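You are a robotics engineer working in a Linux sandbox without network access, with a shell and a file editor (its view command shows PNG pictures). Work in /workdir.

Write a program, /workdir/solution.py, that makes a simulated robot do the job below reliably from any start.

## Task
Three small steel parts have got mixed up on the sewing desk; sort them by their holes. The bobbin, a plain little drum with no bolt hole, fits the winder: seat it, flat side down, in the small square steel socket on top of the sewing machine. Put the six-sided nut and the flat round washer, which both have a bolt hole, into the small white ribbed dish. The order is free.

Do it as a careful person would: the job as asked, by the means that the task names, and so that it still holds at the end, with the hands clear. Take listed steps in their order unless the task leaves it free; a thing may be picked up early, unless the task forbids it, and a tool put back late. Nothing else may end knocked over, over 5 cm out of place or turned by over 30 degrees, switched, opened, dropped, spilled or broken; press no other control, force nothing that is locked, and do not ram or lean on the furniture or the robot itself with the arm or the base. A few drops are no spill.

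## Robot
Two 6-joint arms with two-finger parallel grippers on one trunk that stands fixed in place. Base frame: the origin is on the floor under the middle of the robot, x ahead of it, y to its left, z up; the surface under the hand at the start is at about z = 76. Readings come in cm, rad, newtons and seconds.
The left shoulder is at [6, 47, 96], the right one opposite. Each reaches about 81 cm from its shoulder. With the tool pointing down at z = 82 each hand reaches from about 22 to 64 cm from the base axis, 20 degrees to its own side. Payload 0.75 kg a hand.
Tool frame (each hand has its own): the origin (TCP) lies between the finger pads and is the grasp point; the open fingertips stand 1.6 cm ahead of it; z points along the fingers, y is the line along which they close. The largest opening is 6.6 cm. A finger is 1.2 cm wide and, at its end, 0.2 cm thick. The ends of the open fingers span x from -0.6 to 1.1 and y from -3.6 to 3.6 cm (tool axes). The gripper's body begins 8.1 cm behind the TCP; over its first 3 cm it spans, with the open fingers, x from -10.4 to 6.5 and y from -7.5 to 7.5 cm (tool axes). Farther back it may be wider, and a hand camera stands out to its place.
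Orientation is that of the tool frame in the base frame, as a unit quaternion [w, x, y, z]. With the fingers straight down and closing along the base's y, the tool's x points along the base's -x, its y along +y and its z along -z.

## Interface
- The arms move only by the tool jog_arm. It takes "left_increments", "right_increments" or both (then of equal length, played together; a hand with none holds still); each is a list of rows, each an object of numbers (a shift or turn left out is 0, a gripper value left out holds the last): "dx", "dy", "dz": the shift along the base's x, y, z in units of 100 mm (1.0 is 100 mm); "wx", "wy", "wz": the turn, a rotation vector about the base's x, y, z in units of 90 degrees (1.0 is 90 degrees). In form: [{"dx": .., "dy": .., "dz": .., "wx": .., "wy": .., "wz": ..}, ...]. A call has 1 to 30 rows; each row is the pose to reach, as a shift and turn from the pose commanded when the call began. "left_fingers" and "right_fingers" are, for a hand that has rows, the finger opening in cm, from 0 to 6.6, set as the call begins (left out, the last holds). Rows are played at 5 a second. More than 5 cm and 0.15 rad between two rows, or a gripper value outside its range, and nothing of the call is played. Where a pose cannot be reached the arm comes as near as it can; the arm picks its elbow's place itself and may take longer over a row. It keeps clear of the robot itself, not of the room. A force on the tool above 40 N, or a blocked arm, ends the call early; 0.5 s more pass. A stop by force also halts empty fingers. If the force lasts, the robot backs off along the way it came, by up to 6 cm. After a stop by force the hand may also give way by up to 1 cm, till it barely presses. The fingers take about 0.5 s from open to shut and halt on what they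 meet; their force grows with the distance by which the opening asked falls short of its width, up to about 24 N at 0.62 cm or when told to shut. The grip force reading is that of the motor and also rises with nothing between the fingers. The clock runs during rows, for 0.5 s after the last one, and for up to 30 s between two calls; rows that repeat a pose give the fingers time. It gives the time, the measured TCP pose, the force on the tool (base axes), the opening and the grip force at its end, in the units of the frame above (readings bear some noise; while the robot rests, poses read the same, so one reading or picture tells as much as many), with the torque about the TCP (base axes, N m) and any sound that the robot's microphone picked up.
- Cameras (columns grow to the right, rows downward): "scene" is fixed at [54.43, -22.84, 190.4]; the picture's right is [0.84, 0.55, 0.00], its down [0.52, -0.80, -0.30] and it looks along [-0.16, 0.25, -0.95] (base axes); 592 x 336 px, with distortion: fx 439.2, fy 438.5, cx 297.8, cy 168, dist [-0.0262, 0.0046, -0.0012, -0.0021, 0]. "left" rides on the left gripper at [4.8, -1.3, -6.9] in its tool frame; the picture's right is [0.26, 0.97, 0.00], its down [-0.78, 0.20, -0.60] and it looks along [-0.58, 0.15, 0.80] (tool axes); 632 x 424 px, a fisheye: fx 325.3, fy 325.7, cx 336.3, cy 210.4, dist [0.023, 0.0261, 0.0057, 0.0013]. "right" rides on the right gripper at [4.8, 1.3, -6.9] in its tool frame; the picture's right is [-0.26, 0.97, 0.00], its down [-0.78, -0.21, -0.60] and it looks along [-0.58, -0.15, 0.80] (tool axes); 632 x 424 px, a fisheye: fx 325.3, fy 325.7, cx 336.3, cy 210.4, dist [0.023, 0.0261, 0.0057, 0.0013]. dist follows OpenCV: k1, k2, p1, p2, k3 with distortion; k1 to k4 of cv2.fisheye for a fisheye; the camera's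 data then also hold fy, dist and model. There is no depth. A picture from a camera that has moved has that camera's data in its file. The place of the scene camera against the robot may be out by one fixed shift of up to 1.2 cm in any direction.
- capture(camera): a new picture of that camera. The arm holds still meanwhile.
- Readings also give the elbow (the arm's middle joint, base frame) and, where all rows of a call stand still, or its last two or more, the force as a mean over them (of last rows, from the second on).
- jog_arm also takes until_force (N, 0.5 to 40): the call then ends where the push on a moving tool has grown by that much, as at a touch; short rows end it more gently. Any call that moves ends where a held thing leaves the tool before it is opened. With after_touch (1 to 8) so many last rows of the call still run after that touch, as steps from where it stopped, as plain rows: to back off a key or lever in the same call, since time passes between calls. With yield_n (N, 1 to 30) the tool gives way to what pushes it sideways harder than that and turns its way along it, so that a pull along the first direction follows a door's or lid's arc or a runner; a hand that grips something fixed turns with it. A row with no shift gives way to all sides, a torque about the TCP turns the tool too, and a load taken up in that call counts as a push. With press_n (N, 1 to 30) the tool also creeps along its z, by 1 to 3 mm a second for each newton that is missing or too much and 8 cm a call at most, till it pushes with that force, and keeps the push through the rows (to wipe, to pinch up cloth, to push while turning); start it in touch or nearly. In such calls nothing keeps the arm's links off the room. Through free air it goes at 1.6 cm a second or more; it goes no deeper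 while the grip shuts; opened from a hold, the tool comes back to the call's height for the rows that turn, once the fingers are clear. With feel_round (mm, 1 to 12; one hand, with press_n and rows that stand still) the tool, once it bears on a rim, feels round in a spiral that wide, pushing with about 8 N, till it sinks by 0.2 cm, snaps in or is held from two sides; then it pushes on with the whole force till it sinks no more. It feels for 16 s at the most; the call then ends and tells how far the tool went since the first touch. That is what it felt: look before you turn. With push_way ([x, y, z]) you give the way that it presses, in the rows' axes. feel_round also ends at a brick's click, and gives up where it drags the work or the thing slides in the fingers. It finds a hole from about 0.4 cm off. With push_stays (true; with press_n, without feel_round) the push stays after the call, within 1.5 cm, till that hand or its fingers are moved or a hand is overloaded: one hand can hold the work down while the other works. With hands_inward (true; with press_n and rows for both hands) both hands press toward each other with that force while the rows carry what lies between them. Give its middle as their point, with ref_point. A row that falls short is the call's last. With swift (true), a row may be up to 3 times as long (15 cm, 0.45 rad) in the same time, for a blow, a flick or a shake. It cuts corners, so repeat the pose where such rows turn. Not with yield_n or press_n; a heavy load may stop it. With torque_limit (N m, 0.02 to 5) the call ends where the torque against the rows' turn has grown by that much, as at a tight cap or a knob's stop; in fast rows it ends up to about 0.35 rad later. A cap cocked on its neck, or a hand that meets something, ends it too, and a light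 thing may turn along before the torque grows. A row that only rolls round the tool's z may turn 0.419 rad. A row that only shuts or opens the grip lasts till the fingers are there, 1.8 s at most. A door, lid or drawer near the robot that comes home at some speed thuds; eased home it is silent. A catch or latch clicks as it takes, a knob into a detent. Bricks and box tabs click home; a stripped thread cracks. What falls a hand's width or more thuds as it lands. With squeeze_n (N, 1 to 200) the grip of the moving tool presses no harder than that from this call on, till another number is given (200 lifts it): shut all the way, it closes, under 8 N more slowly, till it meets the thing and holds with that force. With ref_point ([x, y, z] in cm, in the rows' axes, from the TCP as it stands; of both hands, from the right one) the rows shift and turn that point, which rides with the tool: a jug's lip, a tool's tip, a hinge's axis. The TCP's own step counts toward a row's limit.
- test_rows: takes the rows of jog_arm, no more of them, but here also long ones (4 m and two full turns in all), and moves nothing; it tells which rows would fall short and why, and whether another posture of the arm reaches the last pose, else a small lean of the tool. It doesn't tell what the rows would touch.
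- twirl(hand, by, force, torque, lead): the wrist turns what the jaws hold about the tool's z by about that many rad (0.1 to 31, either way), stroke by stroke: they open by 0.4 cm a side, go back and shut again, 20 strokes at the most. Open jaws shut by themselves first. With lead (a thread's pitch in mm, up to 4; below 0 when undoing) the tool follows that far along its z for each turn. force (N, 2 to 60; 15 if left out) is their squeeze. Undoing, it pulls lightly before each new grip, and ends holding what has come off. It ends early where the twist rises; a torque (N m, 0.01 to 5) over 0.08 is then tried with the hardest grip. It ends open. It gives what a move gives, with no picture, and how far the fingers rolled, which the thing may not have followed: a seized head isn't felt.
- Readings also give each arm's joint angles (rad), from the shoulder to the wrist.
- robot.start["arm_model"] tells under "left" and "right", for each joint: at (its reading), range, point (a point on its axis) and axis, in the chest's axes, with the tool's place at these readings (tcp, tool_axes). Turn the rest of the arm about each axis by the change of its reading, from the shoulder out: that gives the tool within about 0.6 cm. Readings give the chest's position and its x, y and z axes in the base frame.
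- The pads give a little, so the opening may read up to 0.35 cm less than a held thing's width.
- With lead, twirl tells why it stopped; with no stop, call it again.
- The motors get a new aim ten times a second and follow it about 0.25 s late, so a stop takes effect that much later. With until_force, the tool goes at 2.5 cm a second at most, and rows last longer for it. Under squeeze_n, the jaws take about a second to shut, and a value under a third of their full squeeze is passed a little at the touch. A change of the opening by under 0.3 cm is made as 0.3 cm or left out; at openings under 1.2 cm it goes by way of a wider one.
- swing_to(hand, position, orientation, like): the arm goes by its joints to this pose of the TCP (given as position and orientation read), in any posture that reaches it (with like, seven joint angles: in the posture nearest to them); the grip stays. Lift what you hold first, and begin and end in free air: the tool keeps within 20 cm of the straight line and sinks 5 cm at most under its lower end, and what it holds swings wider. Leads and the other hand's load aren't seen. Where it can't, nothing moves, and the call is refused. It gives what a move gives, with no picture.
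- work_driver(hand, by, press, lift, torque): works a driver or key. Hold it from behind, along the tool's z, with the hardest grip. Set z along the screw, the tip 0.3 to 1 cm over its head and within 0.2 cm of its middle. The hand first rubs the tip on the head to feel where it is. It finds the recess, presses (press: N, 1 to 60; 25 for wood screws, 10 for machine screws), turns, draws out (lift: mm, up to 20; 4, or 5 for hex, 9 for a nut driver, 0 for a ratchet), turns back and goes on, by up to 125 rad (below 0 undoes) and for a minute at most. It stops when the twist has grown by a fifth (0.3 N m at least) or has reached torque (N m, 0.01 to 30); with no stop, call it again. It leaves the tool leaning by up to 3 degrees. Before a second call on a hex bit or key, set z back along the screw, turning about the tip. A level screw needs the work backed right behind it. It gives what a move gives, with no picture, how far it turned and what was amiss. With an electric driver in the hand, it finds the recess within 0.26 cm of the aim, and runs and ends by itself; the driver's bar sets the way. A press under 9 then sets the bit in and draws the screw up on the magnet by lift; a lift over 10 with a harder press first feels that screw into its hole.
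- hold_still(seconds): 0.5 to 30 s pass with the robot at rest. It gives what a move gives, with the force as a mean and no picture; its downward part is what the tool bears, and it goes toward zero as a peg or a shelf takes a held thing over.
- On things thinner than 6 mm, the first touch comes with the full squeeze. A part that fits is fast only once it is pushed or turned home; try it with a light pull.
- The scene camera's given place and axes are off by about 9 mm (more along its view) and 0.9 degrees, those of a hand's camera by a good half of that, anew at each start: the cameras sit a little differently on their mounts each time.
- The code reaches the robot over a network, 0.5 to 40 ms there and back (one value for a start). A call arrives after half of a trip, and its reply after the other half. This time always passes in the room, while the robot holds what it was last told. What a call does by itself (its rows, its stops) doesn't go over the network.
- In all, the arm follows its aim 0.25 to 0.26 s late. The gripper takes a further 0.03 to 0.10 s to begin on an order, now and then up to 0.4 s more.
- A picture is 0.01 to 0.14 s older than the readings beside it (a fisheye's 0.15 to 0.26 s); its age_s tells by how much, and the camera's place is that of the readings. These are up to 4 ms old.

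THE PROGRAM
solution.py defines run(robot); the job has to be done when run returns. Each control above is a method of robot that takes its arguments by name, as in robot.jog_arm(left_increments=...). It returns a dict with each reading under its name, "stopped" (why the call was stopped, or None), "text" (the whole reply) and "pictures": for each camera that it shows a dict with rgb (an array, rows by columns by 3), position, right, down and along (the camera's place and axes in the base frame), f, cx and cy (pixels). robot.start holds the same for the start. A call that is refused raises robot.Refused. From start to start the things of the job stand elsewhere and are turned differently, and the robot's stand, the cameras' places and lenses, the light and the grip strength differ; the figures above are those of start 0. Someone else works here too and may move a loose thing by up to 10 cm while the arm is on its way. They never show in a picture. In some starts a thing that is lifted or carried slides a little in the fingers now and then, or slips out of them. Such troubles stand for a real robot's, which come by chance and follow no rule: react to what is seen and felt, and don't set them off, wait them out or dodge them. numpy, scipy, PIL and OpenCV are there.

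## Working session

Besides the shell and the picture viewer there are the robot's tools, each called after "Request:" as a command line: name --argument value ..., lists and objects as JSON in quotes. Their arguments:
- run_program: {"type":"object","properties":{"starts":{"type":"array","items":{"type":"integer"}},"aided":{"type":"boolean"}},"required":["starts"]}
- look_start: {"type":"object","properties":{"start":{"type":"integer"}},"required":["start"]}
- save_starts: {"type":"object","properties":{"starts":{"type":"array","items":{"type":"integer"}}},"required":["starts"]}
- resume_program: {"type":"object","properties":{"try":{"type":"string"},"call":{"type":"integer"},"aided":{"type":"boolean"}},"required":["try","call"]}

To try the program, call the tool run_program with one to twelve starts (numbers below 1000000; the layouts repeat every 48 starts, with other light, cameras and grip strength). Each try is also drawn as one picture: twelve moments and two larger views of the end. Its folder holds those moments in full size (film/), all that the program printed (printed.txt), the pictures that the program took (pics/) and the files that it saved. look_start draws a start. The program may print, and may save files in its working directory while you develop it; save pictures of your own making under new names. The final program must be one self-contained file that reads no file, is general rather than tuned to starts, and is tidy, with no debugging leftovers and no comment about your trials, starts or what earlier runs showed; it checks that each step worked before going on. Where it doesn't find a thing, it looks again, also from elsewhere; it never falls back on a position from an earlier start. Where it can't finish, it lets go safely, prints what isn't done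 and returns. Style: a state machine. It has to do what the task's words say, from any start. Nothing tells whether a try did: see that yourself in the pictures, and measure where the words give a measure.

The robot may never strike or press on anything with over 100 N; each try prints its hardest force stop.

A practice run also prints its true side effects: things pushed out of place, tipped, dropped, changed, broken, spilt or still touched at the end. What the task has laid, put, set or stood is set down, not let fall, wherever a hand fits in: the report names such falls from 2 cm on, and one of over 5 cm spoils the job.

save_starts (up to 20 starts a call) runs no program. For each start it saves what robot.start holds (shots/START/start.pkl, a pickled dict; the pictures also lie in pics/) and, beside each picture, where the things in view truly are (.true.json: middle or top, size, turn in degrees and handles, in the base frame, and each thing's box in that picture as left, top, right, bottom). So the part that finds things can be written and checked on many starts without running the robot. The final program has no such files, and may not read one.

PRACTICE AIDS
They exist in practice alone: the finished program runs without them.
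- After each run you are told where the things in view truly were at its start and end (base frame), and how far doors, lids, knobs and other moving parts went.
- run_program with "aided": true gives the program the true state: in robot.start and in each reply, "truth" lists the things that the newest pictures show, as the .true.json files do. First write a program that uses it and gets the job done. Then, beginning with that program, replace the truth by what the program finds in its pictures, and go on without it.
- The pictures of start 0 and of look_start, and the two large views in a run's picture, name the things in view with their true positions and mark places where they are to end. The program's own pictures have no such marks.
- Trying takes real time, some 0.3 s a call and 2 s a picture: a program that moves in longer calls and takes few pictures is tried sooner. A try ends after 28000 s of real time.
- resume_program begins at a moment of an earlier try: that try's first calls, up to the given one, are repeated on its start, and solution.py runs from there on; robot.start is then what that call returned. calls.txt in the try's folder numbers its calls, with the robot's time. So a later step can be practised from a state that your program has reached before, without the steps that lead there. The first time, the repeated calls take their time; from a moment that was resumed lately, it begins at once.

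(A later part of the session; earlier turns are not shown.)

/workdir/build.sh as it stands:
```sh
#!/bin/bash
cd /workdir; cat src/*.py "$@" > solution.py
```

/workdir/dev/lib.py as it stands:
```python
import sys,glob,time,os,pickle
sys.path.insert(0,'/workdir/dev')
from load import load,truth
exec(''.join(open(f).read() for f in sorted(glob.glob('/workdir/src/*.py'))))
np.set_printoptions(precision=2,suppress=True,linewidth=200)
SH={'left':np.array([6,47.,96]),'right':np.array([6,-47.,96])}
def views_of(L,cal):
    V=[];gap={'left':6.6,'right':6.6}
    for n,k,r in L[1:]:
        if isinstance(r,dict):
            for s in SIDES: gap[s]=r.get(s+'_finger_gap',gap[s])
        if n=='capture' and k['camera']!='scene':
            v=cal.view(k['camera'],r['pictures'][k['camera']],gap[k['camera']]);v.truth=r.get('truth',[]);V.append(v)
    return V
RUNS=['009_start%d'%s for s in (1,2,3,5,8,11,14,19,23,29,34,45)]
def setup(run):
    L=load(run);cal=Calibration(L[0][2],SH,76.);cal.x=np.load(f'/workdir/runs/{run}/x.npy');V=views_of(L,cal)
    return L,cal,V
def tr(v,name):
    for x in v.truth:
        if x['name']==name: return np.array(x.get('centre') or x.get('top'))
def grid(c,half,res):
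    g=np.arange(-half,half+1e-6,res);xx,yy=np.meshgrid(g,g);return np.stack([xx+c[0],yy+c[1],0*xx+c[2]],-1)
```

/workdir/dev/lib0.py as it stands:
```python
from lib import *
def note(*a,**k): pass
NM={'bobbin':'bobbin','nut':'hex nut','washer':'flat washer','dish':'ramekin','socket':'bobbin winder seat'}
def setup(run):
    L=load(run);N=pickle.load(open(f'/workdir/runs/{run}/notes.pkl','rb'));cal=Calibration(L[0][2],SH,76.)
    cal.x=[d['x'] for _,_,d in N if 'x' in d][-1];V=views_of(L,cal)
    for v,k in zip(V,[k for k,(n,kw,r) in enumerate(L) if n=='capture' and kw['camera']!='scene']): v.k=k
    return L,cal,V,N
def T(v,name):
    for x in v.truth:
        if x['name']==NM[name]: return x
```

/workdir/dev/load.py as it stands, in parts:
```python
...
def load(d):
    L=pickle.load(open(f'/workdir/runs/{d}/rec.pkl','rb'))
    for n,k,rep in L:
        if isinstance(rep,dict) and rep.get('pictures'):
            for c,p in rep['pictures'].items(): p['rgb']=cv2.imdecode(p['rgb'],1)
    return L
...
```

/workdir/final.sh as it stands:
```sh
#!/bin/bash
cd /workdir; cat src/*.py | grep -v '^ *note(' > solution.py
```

Request:
run_program --starts '[1009,1062,1115,1168,1221,1274,1327,1380,1433,1486,1539,1592]'

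```text
start 1009: the program ran to its end; ended at 297 s after 139 calls; force stops 0; side effects: none; picture: runs/023_start1009/film.png
truly, at the start (base frame, cm): bobbin middle [26.4, 10.4, 76.6], turned -14.0 degrees; bobbin winder seat top [52.2, 8.0, 102.0], turned -90.0 degrees; hex nut middle [31.5, -4.8, 76.4], turned -129.0 degrees; ramekin middle [49.0, -16.7, 78.3], turned 84.0 degrees; flat washer middle [27.8, -17.1, 76.1], turned 47.0 degrees; thread spool middle [38.0, 50.0, 78.2], turned -90.0 degrees; flat battery middle [38.0, -34.0, 76.7], turned -90.0 degrees; flat battery middle [38.0, -30.0, 76.7], turned -82.0 degrees; battery charger middle [52.0, -45.0, 77.7], turned -90.0 degrees
truly, at the end (base frame, cm): bobbin middle [52.2, 8.0, 102.6], turned 52.0 degrees; bobbin winder seat top [52.2, 8.0, 102.0], turned -90.0 degrees; hex nut middle [49.2, -17.5, 77.3], turned -137.0 degrees; ramekin middle [49.0, -16.7, 78.3], turned 84.0 degrees; flat washer middle [49.4, -15.4, 76.9], turned -36.0 degrees; sewing machine run button middle [48.8, 33.0, 93.0], slid to -0.0 (shut 0.0, open 0.3); thread spool middle [38.0, 50.0, 78.2], turned -90.0 degrees; flat battery middle [38.0, -34.0, 76.7], turned -90.0 degrees; flat battery middle [38.0, -30.0, 76.7], turned -82.0 degrees
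truly, parts that move: sewing machine stitch dial turns from 0 (shut) to 180 (open) degrees: 0 at the start, 0 to 0 on the way, 0 at the end; sewing machine run button slides from 0 (shut) to 3 (open) mm: -0 at the start, -0 to -0 on the way, -0 at the end; sewing machine winder lever slides from 0 (shut) to 12 (open) mm: 0 at the start, 0 to 0 on the way, 0 at the end; sewing machine handwheel turns from 0 (shut) to 360 (open) degrees: 0 at the start, 0 to 0 on the way, 0 at the end; sewing machine power switch slides from 0 (shut) to 12 (open) mm: -0 at the start, -0 to -0 on the way, -0 at the end

start 1062: the program ran to its end; ended at 294 s after 136 calls; force stops 0; side effects: none; picture: runs/023_start1062/film.png
truly, at the start (base frame, cm): bobbin middle [26.5, -7.1, 76.6], turned -32.0 degrees; bobbin winder seat top [52.2, 8.0, 102.0], turned -90.0 degrees; hex nut middle [41.0, -13.2, 76.4], turned 138.0 degrees; ramekin middle [52.9, -12.5, 78.3], turned -68.0 degrees; flat washer middle [35.1, -16.3, 76.1], turned 2.0 degrees; sewing machine run button middle [48.8, 33.0, 93.0], slid to -0.0 (shut 0.0, open 0.3); thread spool middle [38.0, 50.0, 78.2], turned -90.0 degrees; flat battery middle [38.0, -34.0, 76.7], turned -90.0 degrees; flat battery middle [38.0, -30.0, 76.7], turned -82.0 degrees; battery charger middle [52.0, -45.0, 77.7], turned -90.0 degrees
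truly, at the end (base frame, cm): bobbin middle [52.1, 7.9, 102.6], turned 18.0 degrees; bobbin winder seat top [52.2, 8.0, 102.0], turned -90.0 degrees; hex nut middle [51.8, -13.4, 77.2], turned 155.0 degrees; ramekin middle [52.9, -12.5, 78.3], turned -68.0 degrees; flat washer middle [53.6, -11.6, 76.9], turned -50.0 degrees; sewing machine run button middle [48.9, 33.0, 93.0], slid to -0.0 (shut 0.0, open 0.3); thread spool middle [38.0, 50.0, 78.2], turned -90.0 degrees; flat battery middle [38.0, -34.0, 76.7], turned -90.0 degrees; flat battery middle [38.0, -30.0, 76.7], turned -82.0 degrees
truly, parts that move: sewing machine run button slides from 0 (shut) to 3 (open) mm: -0 at the start, -0 to -0 on the way, -0 at the end; sewing machine stitch dial turns from 0 (shut) to 180 (open) degrees: 0 at the start, 0 to 0 on the way, 0 at the end; sewing machine winder lever slides from 0 (shut) to 12 (open) mm: 0 at the start, 0 to 0 on the way, 0 at the end; sewing machine handwheel turns from 0 (shut) to 360 (open) degrees: 0 at the start, 0 to 0 on the way, -0 at the end; sewing machine power switch slides from 0 (shut) to 12 (open) mm: -0 at the start, -0 to -0 on the way, -0 at the end

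start 1115: the program ran to its end; ended at 287 s after 134 calls; force stops 0; side effects: none; picture: runs/023_start1115/film.png
truly, at the start (base frame, cm): bobbin middle [36.7, 11.2, 76.6], turned -166.0 degrees; bobbin winder seat top [52.2, 8.0, 102.0], turned -90.0 degrees; hex nut middle [27.6, -1.6, 76.4], turned 87.0 degrees; ramekin middle [38.2, -11.1, 78.3], turned 58.0 degrees; flat washer middle [40.3, -20.9, 76.1], turned -164.0 degrees; thread spool middle [38.0, 50.0, 78.2], turned -90.0 degrees; flat battery middle [38.0, -34.0, 76.7], turned -90.0 degrees; flat battery middle [38.0, -30.0, 76.7], turned -82.0 degrees; battery charger middle [52.0, -45.0, 77.7], turned -90.0 degrees
truly, at the end (base frame, cm): bobbin middle [52.2, 7.7, 102.6], turned 71.0 degrees; bobbin winder seat top [52.2, 8.0, 102.0], turned -90.0 degrees; hex nut middle [38.9, -11.5, 77.4], turned 81.0 degrees; ramekin middle [38.2, -11.1, 78.3], turned 58.0 degrees; flat washer middle [37.5, -10.2, 76.9], turned -174.0 degrees; sewing machine run button middle [48.9, 33.0, 93.0], slid to -0.0 (shut 0.0, open 0.3); thread spool middle [38.0, 50.0, 78.2], turned -90.0 degrees; flat battery middle [38.0, -34.0, 76.7], turned -90.0 degrees; flat battery middle [38.0, -30.0, 76.7], turned -82.0 degrees
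truly, parts that move: sewing machine stitch dial turns from 0 (shut) to 180 (open) degrees: 0 at the start, 0 to 0 on the way, 0 at the end; sewing machine run button slides from 0 (shut) to 3 (open) mm: -0 at the start, -0 to -0 on the way, -0 at the end; sewing machine winder lever slides from 0 (shut) to 12 (open) mm: 0 at the start, 0 to 0 on the way, 0 at the end; sewing machine handwheel turns from 0 (shut) to 360 (open) degrees: 0 at the start, 0 to 0 on the way, -0 at the end; sewing machine power switch slides from 0 (shut) to 12 (open) mm: -0 at the start, -0 to -0 on the way, -0 at the end

start 1168: the program ran to its end; ended at 284 s after 137 calls; force stops 0; side effects: none; picture: runs/023_start1168/film.png
truly, at the start (base frame, cm): bobbin middle [31.6, 22.2, 76.6], turned -20.0 degrees; bobbin winder seat top [47.2, 13.0, 102.0], turned -90.0 degrees; hex nut middle [34.4, -2.7, 76.4], turned 33.0 degrees; ramekin middle [48.5, -10.3, 78.3], turned 86.0 degrees; flat washer middle [38.1, -16.2, 76.1], turned 106.0 degrees; sewing machine run button middle [43.8, 38.0, 93.0], slid to -0.0 (shut 0.0, open 0.3); thread spool middle [33.0, 55.0, 78.2], turned -90.0 degrees; sewing machine middle [49.0, 25.0, 91.5], turned -90.0 degrees; battery charger middle [47.0, -40.0, 77.7], turned -90.0 degrees; flat battery middle [33.0, -29.0, 76.7], turned -90.0 degrees; sewing machine stitch dial middle [42.0, 12.5, 92.0], turned to 0.0 degrees (shut 0.0, open 180.0); blunt pencil middle [35.5, -66.5, 76.4], turned -86.0 degrees; flat battery middle [33.0, -25.0, 76.7], turned -82.0 degrees; sewing machine winder lever middle [50.9, 9.5, 102.7], slid to 0.0 (shut 0.0, open 1.2)
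truly, at the end (base frame, cm): bobbin middle [47.2, 13.0, 102.6], turned 58.0 degrees; bobbin winder seat top [47.2, 13.0, 102.0], turned -90.0 degrees; hex nut middle [47.9, -10.7, 77.3], turned 75.0 degrees; ramekin middle [48.6, -10.3, 78.3], turned 86.0 degrees; flat washer middle [49.1, -8.9, 76.9], turned 76.0 degrees; sewing machine run button middle [43.9, 38.0, 93.0], slid to -0.0 (shut 0.0, open 0.3); thread spool middle [33.0, 55.0, 78.2], turned -90.0 degrees; sewing machine middle [49.0, 25.0, 91.5], turned -90.0 degrees; battery charger middle [47.0, -40.0, 77.7], turned -90.0 degrees; flat battery middle [33.0, -29.0, 76.7], turned -90.0 degrees; sewing machine stitch dial middle [42.0, 12.5, 92.0], turned to 0.0 degrees (shut 0.0, open 180.0)
truly, parts that move: sewing machine run button slides from 0 (shut) to 3 (open) mm: -0 at the start, -0 to -0 on the way, -0 at the end; sewing machine stitch dial turns from 0 (shut) to 180 (open) degrees: 0 at the start, 0 to 0 on the way, 0 at the end; sewing machine winder lever slides from 0 (shut) to 12 (open) mm: 0 at the start, 0 to 0 on the way, 0 at the end; sewing machine handwheel turns from 0 (shut) to 360 (open) degrees: 0 at the start, 0 to 0 on the way, -0 at the end; sewing machine power switch slides from 0 (shut) to 12 (open) mm: -0 at the start, -0 to -0 on the way, -0 at the end

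start 1221: the program ran to its end; ended at 337 s after 154 calls; force stops 0; side effects: none; picture: runs/023_start1221/film.png
truly, at the start (base frame, cm): bobbin middle [31.9, 10.0, 76.6], turned 129.0 degrees; bobbin winder seat top [57.2, 13.0, 102.0], turned -90.0 degrees; hex nut middle [44.0, 9.2, 76.4], turned 131.0 degrees; ramekin middle [55.1, -10.3, 78.3], turned 157.0 degrees; flat washer middle [42.3, -9.4, 76.1], turned -152.0 degrees; sewing machine stitch dial middle [52.0, 12.5, 92.0], turned to 0.0 degrees (shut 0.0, open 180.0); sewing machine winder lever middle [60.9, 9.5, 102.7], slid to 0.0 (shut 0.0, open 1.2); sewing machine handwheel middle [59.0, 5.8, 96.0], turned to 0.0 degrees (shut 0.0, open 360.0)
truly, at the end (base frame, cm): bobbin middle [57.1, 13.1, 102.6], turned -172.0 degrees; bobbin winder seat top [57.2, 13.0, 102.0], turned -90.0 degrees; hex nut middle [54.5, -11.5, 77.2], turned 127.0 degrees; ramekin middle [54.8, -10.5, 78.3], turned 159.0 degrees; flat washer middle [56.3, -9.1, 76.9], turned -160.0 degrees; sewing machine run button middle [53.9, 38.0, 93.0], slid to -0.0 (shut 0.0, open 0.3); thread spool middle [43.0, 55.0, 78.2], turned -90.0 degrees
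truly, parts that move: sewing machine stitch dial turns from 0 (shut) to 180 (open) degrees: 0 at the start, 0 to 0 on the way, 0 at the end; sewing machine winder lever slides from 0 (shut) to 12 (open) mm: 0 at the start, 0 to 0 on the way, 0 at the end; sewing machine handwheel turns from 0 (shut) to 360 (open) degrees: 0 at the start, 0 to 0 on the way, -0 at the end; sewing machine run button slides from 0 (shut) to 3 (open) mm: -0 at the start, -0 to -0 on the way, -0 at the end; sewing machine power switch slides from 0 (shut) to 12 (open) mm: -0 at the start, -0 to -0 on the way, -0 at the end

start 1274: the program ran to its end; ended at 322 s after 151 calls; force stops 0; side effects: none; picture: runs/023_start1274/film.png
truly, at the start (base frame, cm): bobbin middle [34.5, -5.5, 76.6], turned -117.0 degrees; bobbin winder seat top [47.2, 8.0, 102.0], turned -90.0 degrees; hex nut middle [37.4, -12.0, 76.4], turned -147.0 degrees; ramekin middle [45.3, -18.1, 78.3], turned -86.0 degrees; flat washer middle [24.5, -16.6, 76.1], turned 164.0 degrees; sewing machine run button middle [43.8, 33.0, 93.0], slid to -0.0 (shut 0.0, open 0.3); thread spool middle [33.0, 50.0, 78.2], turned -90.0 degrees; sewing machine winder lever middle [50.9, 4.5, 102.7], slid to 0.0 (shut 0.0, open 1.2); sewing machine handwheel middle [49.0, 0.8, 96.0], turned to 0.0 degrees (shut 0.0, open 360.0); sewing machine middle [49.0, 20.0, 91.5], turned -90.0 degrees; sewing machine stitch dial middle [42.0, 7.5, 92.0], turned to 0.0 degrees (shut 0.0, open 180.0); flat battery middle [33.0, -30.0, 76.7], turned -82.0 degrees
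truly, at the end (base frame, cm): bobbin middle [47.1, 7.6, 102.6], turned 135.0 degrees; bobbin winder seat top [47.2, 7.8, 102.0], turned -89.0 degrees; hex nut middle [44.4, -17.3, 77.2], turned -176.0 degrees; ramekin middle [45.3, -18.1, 78.3], turned -86.0 degrees; flat washer middle [46.5, -19.7, 76.9], turned -52.0 degrees; sewing machine run button middle [43.4, 32.8, 93.0], slid to -0.0 (shut 0.0, open 0.3); thread spool middle [33.0, 50.0, 78.2], turned -90.0 degrees; flat battery middle [33.0, -34.0, 76.7], turned -90.0 degrees; battery charger middle [47.0, -45.0, 77.7], turned -90.0 degrees; flat battery middle [33.0, -30.0, 76.7], turned -82.0 degrees; sewing machine middle [48.8, 19.9, 91.5], turned -89.0 degrees
truly, parts that move: sewing machine run button slides from 0 (shut) to 3 (open) mm: -0 at the start, -0 to -0 on the way, -0 at the end; sewing machine winder lever slides from 0 (shut) to 12 (open) mm: 0 at the start, 0 to 0 on the way, 0 at the end; sewing machine handwheel turns from 0 (shut) to 360 (open) degrees: 0 at the start, 0 to 0 on the way, -0 at the end; sewing machine stitch dial turns from 0 (shut) to 180 (open) degrees: 0 at the start, 0 to 0 on the way, 0 at the end; sewing machine power switch slides from 0 (shut) to 12 (open) mm: -0 at the start, -0 to -0 on the way, -0 at the end

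start 1327: the program ran to its end; ended at 290 s after 136 calls; force stops 0; side effects: none; picture: runs/023_start1327/film.png
truly, at the start (base frame, cm): bobbin middle [33.8, 2.5, 76.6], turned -163.0 degrees; bobbin winder seat top [52.2, 13.0, 102.0], turned -90.0 degrees; hex nut middle [41.6, 7.4, 76.4], turned -84.0 degrees; ramekin middle [54.8, -14.6, 78.3], turned 91.0 degrees; flat washer middle [38.1, -2.1, 76.1], turned -108.0 degrees; sewing machine run button middle [48.8, 38.0, 93.0], slid to -0.0 (shut 0.0, open 0.3); thread spool middle [38.0, 55.0, 78.2], turned -90.0 degrees; sewing machine middle [54.0, 25.0, 91.5], turned -90.0 degrees; flat battery middle [38.0, -29.0, 76.7], turned -90.0 degrees; blunt pencil middle [40.5, -66.5, 76.4], turned -86.0 degrees
truly, at the end (base frame, cm): bobbin middle [52.2, 13.0, 102.6], turned -143.0 degrees; bobbin winder seat top [52.2, 13.0, 102.0], turned -90.0 degrees; hex nut middle [55.4, -12.9, 77.4], turned -77.0 degrees; ramekin middle [55.0, -14.6, 78.3], turned 91.0 degrees; flat washer middle [55.8, -14.0, 76.9], turned -147.0 degrees; sewing machine run button middle [48.9, 38.0, 93.0], slid to -0.0 (shut 0.0, open 0.3); thread spool middle [38.0, 55.0, 78.2], turned -90.0 degrees; sewing machine middle [54.0, 25.0, 91.5], turned -90.0 degrees; flat battery middle [38.0, -29.0, 76.7], turned -90.0 degrees
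truly, parts that move: sewing machine run button slides from 0 (shut) to 3 (open) mm: -0 at the start, -0 to -0 on the way, -0 at the end; sewing machine stitch dial turns from 0 (shut) to 180 (open) degrees: 0 at the start, 0 to 0 on the way, 0 at the end; sewing machine winder lever slides from 0 (shut) to 12 (open) mm: 0 at the start, 0 to 0 on the way, 0 at the end; sewing machine handwheel turns from 0 (shut) to 360 (open) degrees: 0 at the start, 0 to 0 on the way, 0 at the end; sewing machine power switch slides from 0 (shut) to 12 (open) mm: -0 at the start, -0 to -0 on the way, -0 at the end

start 1380: the program ran to its end; ended at 291 s after 146 calls; force stops 0; side effects: none; picture: runs/023_start1380/film.png
truly, at the start (base frame, cm): bobbin middle [38.4, 17.1, 76.6], turned 95.0 degrees; bobbin winder seat top [47.2, 13.0, 102.0], turned -90.0 degrees; hex nut middle [38.1, -5.7, 76.4], turned -144.0 degrees; ramekin middle [48.4, -3.2, 78.3], turned -157.0 degrees; flat washer middle [41.7, -12.7, 76.1], turned -9.0 degrees; sewing machine run button middle [43.8, 38.0, 93.0], slid to -0.0 (shut 0.0, open 0.3); thread spool middle [33.0, 55.0, 78.2], turned -90.0 degrees; sewing machine middle [49.0, 25.0, 91.5], turned -90.0 degrees; battery charger middle [47.0, -40.0, 77.7], turned -90.0 degrees; flat battery middle [33.0, -29.0, 76.7], turned -90.0 degrees; sewing machine stitch dial middle [42.0, 12.5, 92.0], turned to 0.0 degrees (shut 0.0, open 180.0); blunt pencil middle [35.5, -66.5, 76.4], turned -86.0 degrees; sewing machine winder lever middle [50.9, 9.5, 102.7], slid to 0.0 (shut 0.0, open 1.2); flat battery middle [33.0, -25.0, 76.7], turned -82.0 degrees
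truly, at the end (base frame, cm): bobbin middle [47.2, 12.8, 102.6], turned 26.0 degrees; bobbin winder seat top [47.2, 13.0, 102.0], turned -90.0 degrees; hex nut middle [48.4, -1.8, 77.4], turned -163.0 degrees; ramekin middle [48.1, -3.7, 78.3], turned -158.0 degrees; flat washer middle [49.7, -3.3, 76.9], turned -10.0 degrees; sewing machine run button middle [43.9, 38.0, 93.0], slid to -0.0 (shut 0.0, open 0.3); thread spool middle [33.0, 55.0, 78.2], turned -90.0 degrees; sewing machine middle [49.0, 25.0, 91.5], turned -90.0 degrees; battery charger middle [47.0, -40.0, 77.7], turned -90.0 degrees; flat battery middle [33.0, -29.0, 76.7], turned -90.0 degrees; sewing machine stitch dial middle [42.0, 12.5, 92.0], turned to 0.0 degrees (shut 0.0, open 180.0)
truly, parts that move: sewing machine run button slides from 0 (shut) to 3 (open) mm: -0 at the start, -0 to -0 on the way, -0 at the end; sewing machine stitch dial turns from 0 (shut) to 180 (open) degrees: 0 at the start, 0 to 0 on the way, 0 at the end; sewing machine winder lever slides from 0 (shut) to 12 (open) mm: 0 at the start, 0 to 0 on the way, 0 at the end; sewing machine handwheel turns from 0 (shut) to 360 (open) degrees: 0 at the start, 0 to 0 on the way, -0 at the end; sewing machine power switch slides from 0 (shut) to 12 (open) mm: -0 at the start, -0 to -0 on the way, -0 at the end

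start 1433: the program ran to its end; ended at 299 s after 135 calls; force stops 0; side effects: none; picture: runs/023_start1433/film.png
truly, at the start (base frame, cm): bobbin middle [41.0, 2.1, 76.6], turned 45.0 degrees; bobbin winder seat top [52.2, 8.0, 102.0], turned -90.0 degrees; hex nut middle [27.3, 6.8, 76.4], turned 64.0 degrees; ramekin middle [49.4, -19.6, 78.3], turned 139.0 degrees; flat washer middle [33.7, -2.9, 76.1], turned 5.0 degrees; sewing machine run button middle [48.8, 33.0, 93.0], slid to -0.0 (shut 0.0, open 0.3); thread spool middle [38.0, 50.0, 78.2], turned -90.0 degrees; flat battery middle [38.0, -34.0, 76.7], turned -90.0 degrees; flat battery middle [38.0, -30.0, 76.7], turned -82.0 degrees; battery charger middle [52.0, -45.0, 77.7], turned -90.0 degrees
truly, at the end (base frame, cm): bobbin middle [52.2, 8.0, 102.6], turned -47.0 degrees; bobbin winder seat top [52.2, 8.0, 102.0], turned -90.0 degrees; hex nut middle [48.8, -19.1, 77.3], turned 40.0 degrees; ramekin middle [49.2, -19.7, 78.3], turned 139.0 degrees; flat washer middle [49.2, -21.2, 76.9], turned -7.0 degrees; sewing machine run button middle [48.9, 33.0, 93.0], slid to -0.0 (shut 0.0, open 0.3); thread spool middle [38.0, 50.0, 78.2], turned -90.0 degrees; flat battery middle [38.0, -34.0, 76.7], turned -90.0 degrees; flat battery middle [38.0, -30.0, 76.7], turned -82.0 degrees
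truly, parts that move: sewing machine run button slides from 0 (shut) to 3 (open) mm: -0 at the start, -0 to -0 on the way, -0 at the end; sewing machine stitch dial turns from 0 (shut) to 180 (open) degrees: 0 at the start, 0 to 0 on the way, 0 at the end; sewing machine winder lever slides from 0 (shut) to 12 (open) mm: 0 at the start, 0 to 0 on the way, 0 at the end; sewing machine handwheel turns from 0 (shut) to 360 (open) degrees: 0 at the start, 0 to 0 on the way, 0 at the end; sewing machine power switch slides from 0 (shut) to 12 (open) mm: -0 at the start, -0 to -0 on the way, -0 at the end

start 1486: the program ran to its end; ended at 282 s after 130 calls; force stops 0; side effects: none; picture: runs/023_start1486/film.png
truly, at the start (base frame, cm): bobbin middle [25.8, 16.5, 76.6], turned 2.0 degrees; bobbin winder seat top [47.2, 13.0, 102.0], turned -90.0 degrees; hex nut middle [32.4, -12.0, 76.4], turned 75.0 degrees; ramekin middle [43.9, -1.4, 78.3], turned 68.0 degrees; flat washer middle [34.4, 1.3, 76.1], turned 123.0 degrees; thread spool middle [33.0, 55.0, 78.2], turned -90.0 degrees; sewing machine middle [49.0, 25.0, 91.5], turned -90.0 degrees; battery charger middle [47.0, -40.0, 77.7], turned -90.0 degrees; flat battery middle [33.0, -29.0, 76.7], turned -90.0 degrees; sewing machine stitch dial middle [42.0, 12.5, 92.0], turned to 0.0 degrees (shut 0.0, open 180.0); blunt pencil middle [35.5, -66.5, 76.4], turned -86.0 degrees; flat battery middle [33.0, -25.0, 76.7], turned -82.0 degrees; sewing machine winder lever middle [50.9, 9.5, 102.7], slid to 0.0 (shut 0.0, open 1.2)
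truly, at the end (base frame, cm): bobbin middle [47.2, 13.0, 102.6], turned 59.0 degrees; bobbin winder seat top [47.2, 13.0, 102.0], turned -90.0 degrees; hex nut middle [43.2, -0.1, 77.4], turned -9.0 degrees; ramekin middle [43.7, -1.7, 78.3], turned 66.0 degrees; flat washer middle [44.6, -1.3, 76.9], turned 112.0 degrees; sewing machine run button middle [43.8, 38.0, 93.0], slid to -0.0 (shut 0.0, open 0.3); thread spool middle [33.0, 55.0, 78.2], turned -90.0 degrees; sewing machine middle [49.0, 25.0, 91.5], turned -90.0 degrees; battery charger middle [47.0, -40.0, 77.7], turned -90.0 degrees; flat battery middle [33.0, -29.0, 76.7], turned -90.0 degrees; sewing machine stitch dial middle [42.0, 12.5, 92.0], turned to 0.0 degrees (shut 0.0, open 180.0)
truly, parts that move: sewing machine stitch dial turns from 0 (shut) to 180 (open) degrees: 0 at the start, 0 to 0 on the way, 0 at the end; sewing machine winder lever slides from 0 (shut) to 12 (open) mm: 0 at the start, 0 to 0 on the way, 0 at the end; sewing machine handwheel turns from 0 (shut) to 360 (open) degrees: 0 at the start, 0 to 0 on the way, 0 at the end; sewing machine run button slides from 0 (shut) to 3 (open) mm: -0 at the start, -0 to -0 on the way, -0 at the end; sewing machine power switch slides from 0 (shut) to 12 (open) mm: -0 at the start, -0 to -0 on the way, -0 at the end

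start 1539: the program ran to its end; ended at 284 s after 142 calls; force stops 0; side effects: none; picture: runs/023_start1539/film.png
truly, at the start (base frame, cm): bobbin middle [25.4, 2.2, 76.6], turned 143.0 degrees; bobbin winder seat top [47.2, 13.0, 102.0], turned -90.0 degrees; hex nut middle [32.4, -13.8, 76.4], turned 33.0 degrees; ramekin middle [44.7, -5.9, 78.3], turned -103.0 degrees; flat washer middle [33.7, -9.6, 76.1], turned 42.0 degrees; sewing machine run button middle [43.8, 38.0, 93.0], slid to -0.0 (shut 0.0, open 0.3); thread spool middle [33.0, 55.0, 78.2], turned -90.0 degrees; sewing machine winder lever middle [50.9, 9.5, 102.7], slid to 0.0 (shut 0.0, open 1.2); sewing machine handwheel middle [49.0, 5.8, 96.0], turned to 0.0 degrees (shut 0.0, open 360.0); sewing machine middle [49.0, 25.0, 91.5], turned -90.0 degrees; sewing machine stitch dial middle [42.0, 12.5, 92.0], turned to 0.0 degrees (shut 0.0, open 180.0); flat battery middle [33.0, -25.0, 76.7], turned -82.0 degrees
truly, at the end (base frame, cm): bobbin middle [47.2, 13.1, 102.6], turned -157.0 degrees; bobbin winder seat top [47.2, 13.0, 102.0], turned -90.0 degrees; hex nut middle [46.2, -6.7, 77.2], turned 108.0 degrees; ramekin middle [44.7, -5.9, 78.3], turned -103.0 degrees; flat washer middle [44.9, -4.6, 76.9], turned 13.0 degrees; sewing machine run button middle [43.9, 38.0, 93.0], slid to -0.0 (shut 0.0, open 0.3); thread spool middle [33.0, 55.0, 78.2], turned -90.0 degrees; sewing machine middle [49.0, 25.0, 91.5], turned -90.0 degrees; sewing machine stitch dial middle [42.0, 12.5, 92.0], turned to 0.0 degrees (shut 0.0, open 180.0); battery charger middle [47.0, -40.0, 77.7], turned -90.0 degrees; flat battery middle [33.0, -29.0, 76.7], turned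 -90.0 degrees
truly, parts that move: sewing machine run button slides from 0 (shut) to 3 (open) mm: -0 at the start, -0 to -0 on the way, -0 at the end; sewing machine winder lever slides from 0 (shut) to 12 (open) mm: 0 at the start, 0 to 0 on the way, 0 at the end; sewing machine handwheel turns from 0 (shut) to 360 (open) degrees: 0 at the start, 0 to 0 on the way, -0 at the end; sewing machine stitch dial turns from 0 (shut) to 180 (open) degrees: 0 at the start, 0 to 0 on the way, 0 at the end; sewing machine power switch slides from 0 (shut) to 12 (open) mm: -0 at the start, -0 to -0 on the way, -0 at the end

start 1592: the program ran to its end; ended at 293 s after 144 calls; force stops 0; side effects: none; picture: runs/023_start1592/film.png
truly, at the start (base frame, cm): bobbin middle [30.4, 9.0, 76.6], turned -11.0 degrees; bobbin winder seat top [47.2, 8.0, 102.0], turned -90.0 degrees; hex nut middle [35.3, -0.9, 76.4], turned -46.0 degrees; ramekin middle [42.0, -15.6, 78.3], turned -60.0 degrees; flat washer middle [27.8, -3.1, 76.1], turned -112.0 degrees; sewing machine run button middle [43.8, 33.0, 93.0], slid to -0.0 (shut 0.0, open 0.3); thread spool middle [33.0, 50.0, 78.2], turned -90.0 degrees; flat battery middle [33.0, -34.0, 76.7], turned -90.0 degrees; battery charger middle [47.0, -45.0, 77.7], turned -90.0 degrees; flat battery middle [33.0, -30.0, 76.7], turned -82.0 degrees; sewing machine middle [49.0, 20.0, 91.5], turned -90.0 degrees
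truly, at the end (base frame, cm): bobbin middle [47.2, 7.7, 102.6], turned -142.0 degrees; bobbin winder seat top [47.2, 8.0, 102.0], turned -90.0 degrees; hex nut middle [42.8, -15.8, 77.4], turned -59.0 degrees; ramekin middle [42.0, -15.6, 78.3], turned -60.0 degrees; flat washer middle [40.8, -16.0, 76.9], turned -136.0 degrees; sewing machine run button middle [43.9, 33.0, 93.0], slid to -0.0 (shut 0.0, open 0.3); thread spool middle [33.0, 50.0, 78.2], turned -90.0 degrees; flat battery middle [33.0, -34.0, 76.7], turned -90.0 degrees; battery charger middle [47.0, -45.0, 77.7], turned -90.0 degrees; flat battery middle [33.0, -30.0, 76.7], turned -82.0 degrees; sewing machine middle [49.0, 20.0, 91.5], turned -90.0 degrees
truly, parts that move: sewing machine run button slides from 0 (shut) to 3 (open) mm: -0 at the start, -0 to -0 on the way, -0 at the end; sewing machine stitch dial turns from 0 (shut) to 180 (open) degrees: 0 at the start, 0 to 0 on the way, 0 at the end; sewing machine winder lever slides from 0 (shut) to 12 (open) mm: 0 at the start, 0 to 0 on the way, 0 at the end; sewing machine handwheel turns from 0 (shut) to 360 (open) degrees: 0 at the start, 0 to 0 on the way, 0 at the end; sewing machine power switch slides from 0 (shut) to 12 (open) mm: -0 at the start, -0 to -0 on the way, -0 at the end
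```

View /workdir/runs/023_start1274/film.png

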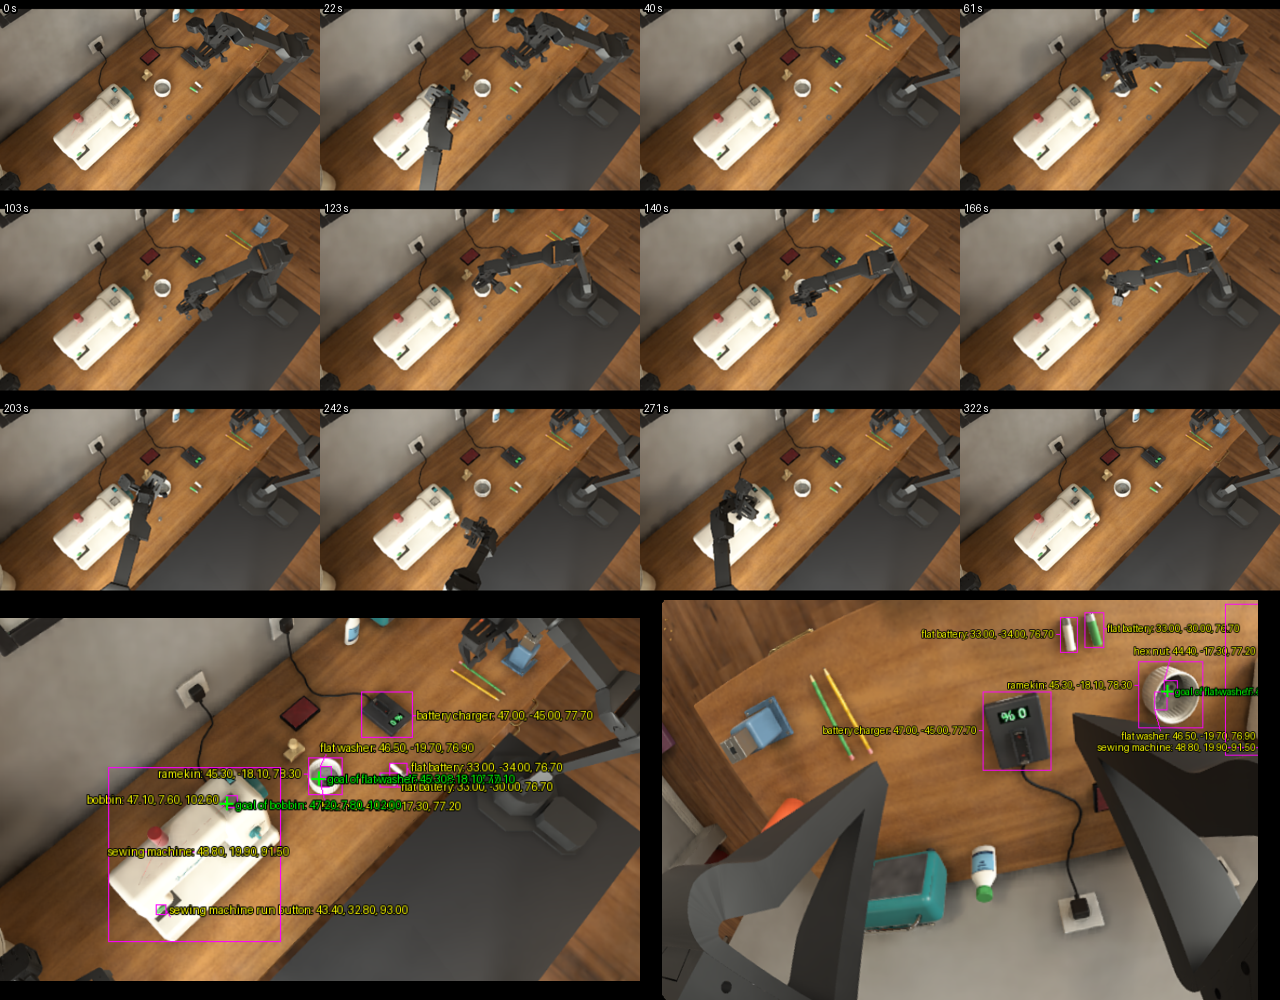

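```bash
cd /workdir; ls runs/023_start1274 runs/023_start1274/film; ls runs/023_start1274/pics | wc -l; cat runs/023_*/printed.txt; ./build.sh dev/rec.py
```

```text
runs/023_start1274:
calls.txt
film
film.png
pics
printed.txt
solution.py

runs/023_start1274/film:
00_0s.png
01_22s.png
02_40s.png
03_61s.png
04_103s.png
05_123s.png
06_140s.png
07_166s.png
08_203s.png
09_242s.png
10_271s.png
11_322s.png
100
```

Request:
run_program --starts '[1274]' --aided true

```text
start 1274: the program ran to its end; ended at 316 s after 151 calls; force stops 0; side effects: none; picture: runs/024_start1274/film.png
truly, at the start (base frame, cm): bobbin middle [34.5, -5.5, 76.6], turned -117.0 degrees; bobbin winder seat top [47.2, 8.0, 102.0], turned -90.0 degrees; hex nut middle [37.4, -12.0, 76.4], turned -147.0 degrees; ramekin middle [45.3, -18.1, 78.3], turned -86.0 degrees; flat washer middle [24.5, -16.6, 76.1], turned 164.0 degrees; sewing machine run button middle [43.8, 33.0, 93.0], slid to -0.0 (shut 0.0, open 0.3); thread spool middle [33.0, 50.0, 78.2], turned -90.0 degrees; sewing machine winder lever middle [50.9, 4.5, 102.7], slid to 0.0 (shut 0.0, open 1.2); sewing machine handwheel middle [49.0, 0.8, 96.0], turned to 0.0 degrees (shut 0.0, open 360.0); sewing machine middle [49.0, 20.0, 91.5], turned -90.0 degrees; sewing machine stitch dial middle [42.0, 7.5, 92.0], turned to 0.0 degrees (shut 0.0, open 180.0); flat battery middle [33.0, -30.0, 76.7], turned -82.0 degrees
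truly, at the end (base frame, cm): bobbin middle [47.2, 7.9, 102.6], turned -147.0 degrees; bobbin winder seat top [47.2, 8.0, 102.0], turned -90.0 degrees; hex nut middle [43.8, -18.0, 77.2], turned -159.0 degrees; ramekin middle [45.3, -18.1, 78.3], turned -86.0 degrees; flat washer middle [46.5, -18.0, 76.9], turned 158.0 degrees; sewing machine run button middle [43.9, 33.0, 93.0], slid to -0.0 (shut 0.0, open 0.3); thread spool middle [33.0, 50.0, 78.2], turned -90.0 degrees; flat battery middle [33.0, -34.0, 76.7], turned -90.0 degrees; battery charger middle [47.0, -45.0, 77.7], turned -90.0 degrees; flat battery middle [33.0, -30.0, 76.7], turned -82.0 degrees; sewing machine middle [49.0, 20.0, 91.5], turned -90.0 degrees
truly, parts that move: sewing machine run button slides from 0 (shut) to 3 (open) mm: -0 at the start, -0 to -0 on the way, -0 at the end; sewing machine winder lever slides from 0 (shut) to 12 (open) mm: 0 at the start, 0 to 0 on the way, 0 at the end; sewing machine handwheel turns from 0 (shut) to 360 (open) degrees: 0 at the start, 0 to 0 on the way, -0 at the end; sewing machine stitch dial turns from 0 (shut) to 180 (open) degrees: 0 at the start, 0 to 0 on the way, 0 at the end; sewing machine power switch slides from 0 (shut) to 12 (open) mm: -0 at the start, -0 to -0 on the way, -0 at the end
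```

```bash
cd /workdir/dev; cat > mach.py <<'E'
from lib0 import *
for pre in sys.argv[1:]:
  for d in sorted(glob.glob(f'/workdir/runs/{pre}*'),key=lambda s:int(s.split('start')[1])):
    L=pickle.load(open(d+'/rec.pkl','rb'));N=pickle.load(open(d+'/notes.pkl','rb'))
    st=[(k,x['state']) for k,t,x in N if 'state' in x]
    last={};out=[]
    for k,(n,kw,r) in enumerate(L):
        if isinstance(r,dict):
            for x in r.get('truth',[]):
                if x['name'] in('bobbin winder seat','sewing machine run button','sewing machine','sewing machine stitch dial'):
                    c=np.array(x.get('centre',x.get('top')))
                    if x['name'] in last and np.abs(c-last[x['name']][1]).max()>0.11:
                        out.append(f"{x['name'][-6:]} {last[x['name']][0]}->{k} {[s for j,s in st if j<k][-1]} {c-last[x['name']][1]}")
                        last[x['name']]=(k,c)
                    elif x['name'] in last: last[x['name']]=(k,last[x['name']][1])
                    else: last[x['name']]=(k,c)
    if out: print(d[14:],out)
E
python3 mach.py 024 018 019 020 021; sed -n '/== inspect/,$p' ../runs/024_start1274/notes.txt | cut -c1-130
```

```text
[100] == inspect
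[107] socket [0.22 0.18 0.   0.  ] 1.28
[107] == approach
[109] refit bobbin [ 0.02 -0.15  0.    0.  ] 0.98
[113] refit bobbin [ 0.32 -0.01 -0.   -0.  ] 0.98
[115] refit bobbin [ 0.05  0.   -0.   -0.  ] 0.98
[115] == grasp
[117]   lower 0.50 [ 0.09 -0.05  0.85] 0.00 F6
[118]   lower 0.50 [ 0.08 -0.06  0.36] 0.00 F6
[119]   lower 0.36 [0.08 0.01 0.01] 0.01 F6
[119] down [0.08 0.01 0.01] lean 35
[121] gap 1.9 [ 0.05 -0.14  0.09]
[121] == carry
[122] == line_up
[123] == seat
[124]   watch c0.18 [ 0.08  0.08 -0.04] s0.37 [0. 0. 0.]
[124]   insert [ 0.03 -0.09  2.32] [ 0.   -0.01] 0.00 0 F22
[126]   watch c0.18 [-0.01 -0.02  0.02] s0.36 [0.16 0.04 0.07]
[126]   insert [ 0.13 -0.37  2.34] [0. 0.] 0.00 0 F9
[128]   watch c0.22 [ 0.02  0.02 -0.  ] s0.41 [-0.02  0.02 -0.04]
[128]   insert [ 0.02 -0.29  1.78] [ 0.01 -0.  ] 0.00 0 F10
[130]   watch c0.17 [-0.01 -0.01  0.  ] s0.41 [-0.03 -0.04  0.05]
[130]   insert [-0.   -0.14  1.28] [ 0.01 -0.01] 0.00 0 F10
[132]   watch c0.21 [ 0.01  0.01 -0.  ] s0.39 [ 0.02 -0.02  0.04]
[132]   insert [0.04 0.02 1.04] [ 0.01 -0.02] 0.00 0 F9
[134]   watch c0.17 [-0.    0.   -0.01] s0.33 [0. 0. 0.]
[134]   insert [ 0.03 -0.09  1.04] [ 0.01 -0.02] 0.00 0 F9
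[136]   watch c0.19 [ 0.   -0.    0.01] s0.38 [0. 0. 0.]
[136]   insert [-0.02 -0.01  0.44] [ 0.01 -0.03] 0.00 0 F8
[138]   watch c0.20 [-0.01  0.   -0.02] s0.33 [-0.06 -0.01 -0.04]
[138]   insert [0.   0.02 0.13] [ 0.01 -0.02] 0.12 0 F11
[143] == check_socket
[149] on machine [-0.12 -0.06  0.  ] 0.58
[149] seated [-0.1   0.02  0.09] [0. 0. 1.]
[149] == choose
[149] == finish
```

```bash
cd /workdir; ./final.sh; md5sum solution.py final_023.py; cd runs/023_start1274; python3 - <<'E'
import cv2,glob,numpy as np
fs=sorted(glob.glob('film/*.png'));ims=[cv2.imread(f,0).astype(np.float32) for f in fs];print(ims[0].shape)
h,w=ims[0].shape;s=w/320
def shift(a,b,box):
    x0,y0,x1,y1=[int(v*s) for v in box]
    r=cv2.matchTemplate(b[y0-6:y1+6,x0-6:x1+6],a[y0:y1,x0:x1],cv2.TM_CCOEFF_NORMED);_,m,_,(x,y)=cv2.minMaxLoc(r)
    if 0<x<12 and 0<y<12:
        dx=(r[y,x-1]-r[y,x+1])/2/(r[y,x-1]+r[y,x+1]-2*m);dy=(r[y-1,x]-r[y+1,x])/2/(r[y-1,x]+r[y+1,x]-2*m)
        return round(float(x+dx-6),1),round(float(y+dy-6),1),round(m,2)
for f,im in zip(fs,ims): print(f,shift(ims[0],im,(52,118,76,140)),shift(ims[0],im,(72,145,98,165)))
E
ls pics | grep png | tr '\n' ' '; sed -n '95,151p' calls.txt | tr '\n' ';'
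```

```text
3b51d74e9e7c223efdd5a3acf5eabaca  solution.py
3b51d74e9e7c223efdd5a3acf5eabaca  final_023.py
(400, 640)
film/00_0s.png (-0.0, -0.0, 1.0) (-0.0, 0.0, 1.0)
film/01_22s.png (-0.2, -0.4, 0.99) (-0.0, 0.0, 0.99)
film/02_40s.png (-0.2, -0.4, 1.0) (-0.0, 0.0, 0.99)
film/03_61s.png (-0.2, -0.4, 1.0) (-0.0, 0.0, 0.99)
film/04_103s.png (-0.2, -0.4, 1.0) (-0.0, 0.0, 0.99)
film/05_123s.png (-0.2, -0.4, 1.0) (-0.0, 0.0, 0.99)
film/06_140s.png (-0.2, -0.4, 1.0) (-0.0, 0.0, 0.99)
film/07_166s.png (-0.2, -0.4, 1.0) (-0.0, 0.0, 0.99)
film/08_203s.png (-0.1, -0.2, 0.99) (-0.0, 0.0, 0.99)
film/09_242s.png (-0.2, -0.5, 0.99) (0.0, 0.0, 0.99)
film/10_271s.png None (0.1, 1.4, 0.33)
film/11_322s.png (1.7, 0.8, 1.0) (1.9, 0.9, 0.99)
000_left.png 000_right.png 000_scene.png 003_left.png 006_left.png 008_left.png 011_left.png 013_left.png 016_left.png 018_left.png 021_left.png 026_right.png 028_right.png 031_right.png 033_right.png 036_right.png 039_right.png 041_right.png 044_right.png 051_right.png 053_right.png 071_right.png 074_right.png 077_right.png 086_right.png 095_right.png 100_left.png 104_left.png 106_left.png 111_left.png 115_left.png 117_left.png 122_left.png 124_left.png 138_left.png 140_left.png 142_left.png 144_left.png 146_left.png 148_left.png 150_left.png 152_left.png 154_left.png 156_left.png 159_left.png 161_left.png 163_left.png 172_left.png 174_left.png 178_left.png 95 224.4 s jog_arm;96 229.2 s jog_arm;97 233.3 s jog_arm;98 233.3 s capture;99 236.1 s jog_arm;100 236.1 s capture;101 238.5 s jog_arm;102 239.6 s jog_arm;103 240.8 s jog_arm;104 241.9 s jog_arm;105 243.1 s jog_arm;106 244.2 s jog_arm;107 245.5 s jog_arm;108 246.7 s jog_arm;109 251.8 s jog_arm;110 256.5 s jog_arm;111 258.6 s jog_arm;112 258.7 s capture;113 259.9 s jog_arm;114 259.9 s capture;115 261.1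 s jog_arm;116 261.2 s capture;117 262.4 s jog_arm;118 262.4 s capture;119 263.6 s jog_arm;120 263.7 s capture;121 264.9 s jog_arm;122 264.9 s capture;123 266.1 s jog_arm;124 266.2 s capture;125 267.4 s jog_arm;126 267.4 s capture;127 268.7 s jog_arm;128 268.7 s capture;129 269.9 s jog_arm;130 269.9 s capture;131 271.2 s jog_arm;132 271.2 s capture;133 272.4 s jog_arm;134 272.4 s capture;135 273.7 s jog_arm;136 273.7 s capture;137 279.7 s jog_arm;138 280.9 s jog_arm;139 282.8 s jog_arm;140 285.4 s jog_arm;141 287.1 s jog_arm;142 292.5 s jog_arm;143 297.5 s jog_arm;144 297.5 s capture;145 300.9 s jog_arm;146 300.9 s capture;147 307.2 s jog_arm;148 313.1 s jog_arm;149 313.2 s capture;150 318.4 s jog_arm;151 322.3 s jog_arm;
```

```bash
cd /workdir/runs/023_start1274; python3 - <<'E'
import cv2,glob,numpy as np,json
np.set_printoptions(precision=2,suppress=True)
names=[138,140,142,144,146,148,150,152,154,156,159,161,163,172,174,178]
tiles=[]
for n in names:
    im=cv2.imread(f'pics/{n}_left.png');j=json.load(open(f'pics/{n}_left.json'))
    print(n,np.array(j['position']),np.array(j['along']),{k:v for k,v in j.items() if k in('time','age_s')})
    t=cv2.resize(im[110:400,130:560],(400,270),interpolation=cv2.INTER_AREA);cv2.putText(t,str(n),(5,20),0,0.6,(0,255,255),2);tiles.append(t)
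cv2.imwrite('/workdir/pics/m0.png',np.vstack([np.hstack(tiles[i:i+4]) for i in range(0,16,4)]))
a=[cv2.imread(f'film/{n}.png')[150:390,80:360] for n in('09_242s','10_271s','11_322s')]
cv2.imwrite('/workdir/pics/m1.png',cv2.resize(np.hstack(a),None,fx=2,fy=2,interpolation=cv2.INTER_CUBIC))
E
```

```text
138 [ 44.83  16.38 109.03] [ 0.28 -0.92 -0.27] {'age_s': 0.2}
140 [ 45.06  16.16 108.87] [ 0.3  -0.92 -0.26] {'age_s': 0.185}
142 [ 44.97  16.1  108.63] [ 0.29 -0.92 -0.25] {'age_s': 0.203}
144 [ 44.9   16.3  108.15] [ 0.29 -0.92 -0.27] {'age_s': 0.187}
146 [ 44.96  16.29 107.95] [ 0.29 -0.92 -0.27] {'age_s': 0.206}
148 [ 44.98  16.31 107.59] [ 0.29 -0.92 -0.27] {'age_s': 0.2}
150 [ 44.93  16.33 107.07] [ 0.29 -0.92 -0.27] {'age_s': 0.208}
152 [ 44.96  16.32 106.84] [ 0.29 -0.92 -0.27] {'age_s': 0.203}
154 [ 45.02  16.22 106.73] [ 0.29 -0.92 -0.26] {'age_s': 0.188}
156 [ 45.07  16.24 106.59] [ 0.29 -0.92 -0.24] {'age_s': 0.206}
159 [ 45.08  16.27 106.45] [ 0.29 -0.93 -0.23] {'age_s': 0.191}
161 [ 45.08  16.26 106.39] [ 0.29 -0.93 -0.22] {'age_s': 0.209}
163 [ 45.07  16.16 106.31] [ 0.29 -0.93 -0.21] {'age_s': 0.194}
172 [ 47.75  11.16 115.12] [-0.13 -0.14 -0.98] {'age_s': 0.188}
174 [ 47.04  20.36 116.65] [-0.11 -0.28 -0.95] {'age_s': 0.198}
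178 [ 39.09   8.01 111.84] [ 0.27 -0.06 -0.96] {'age_s': 0.196}
```

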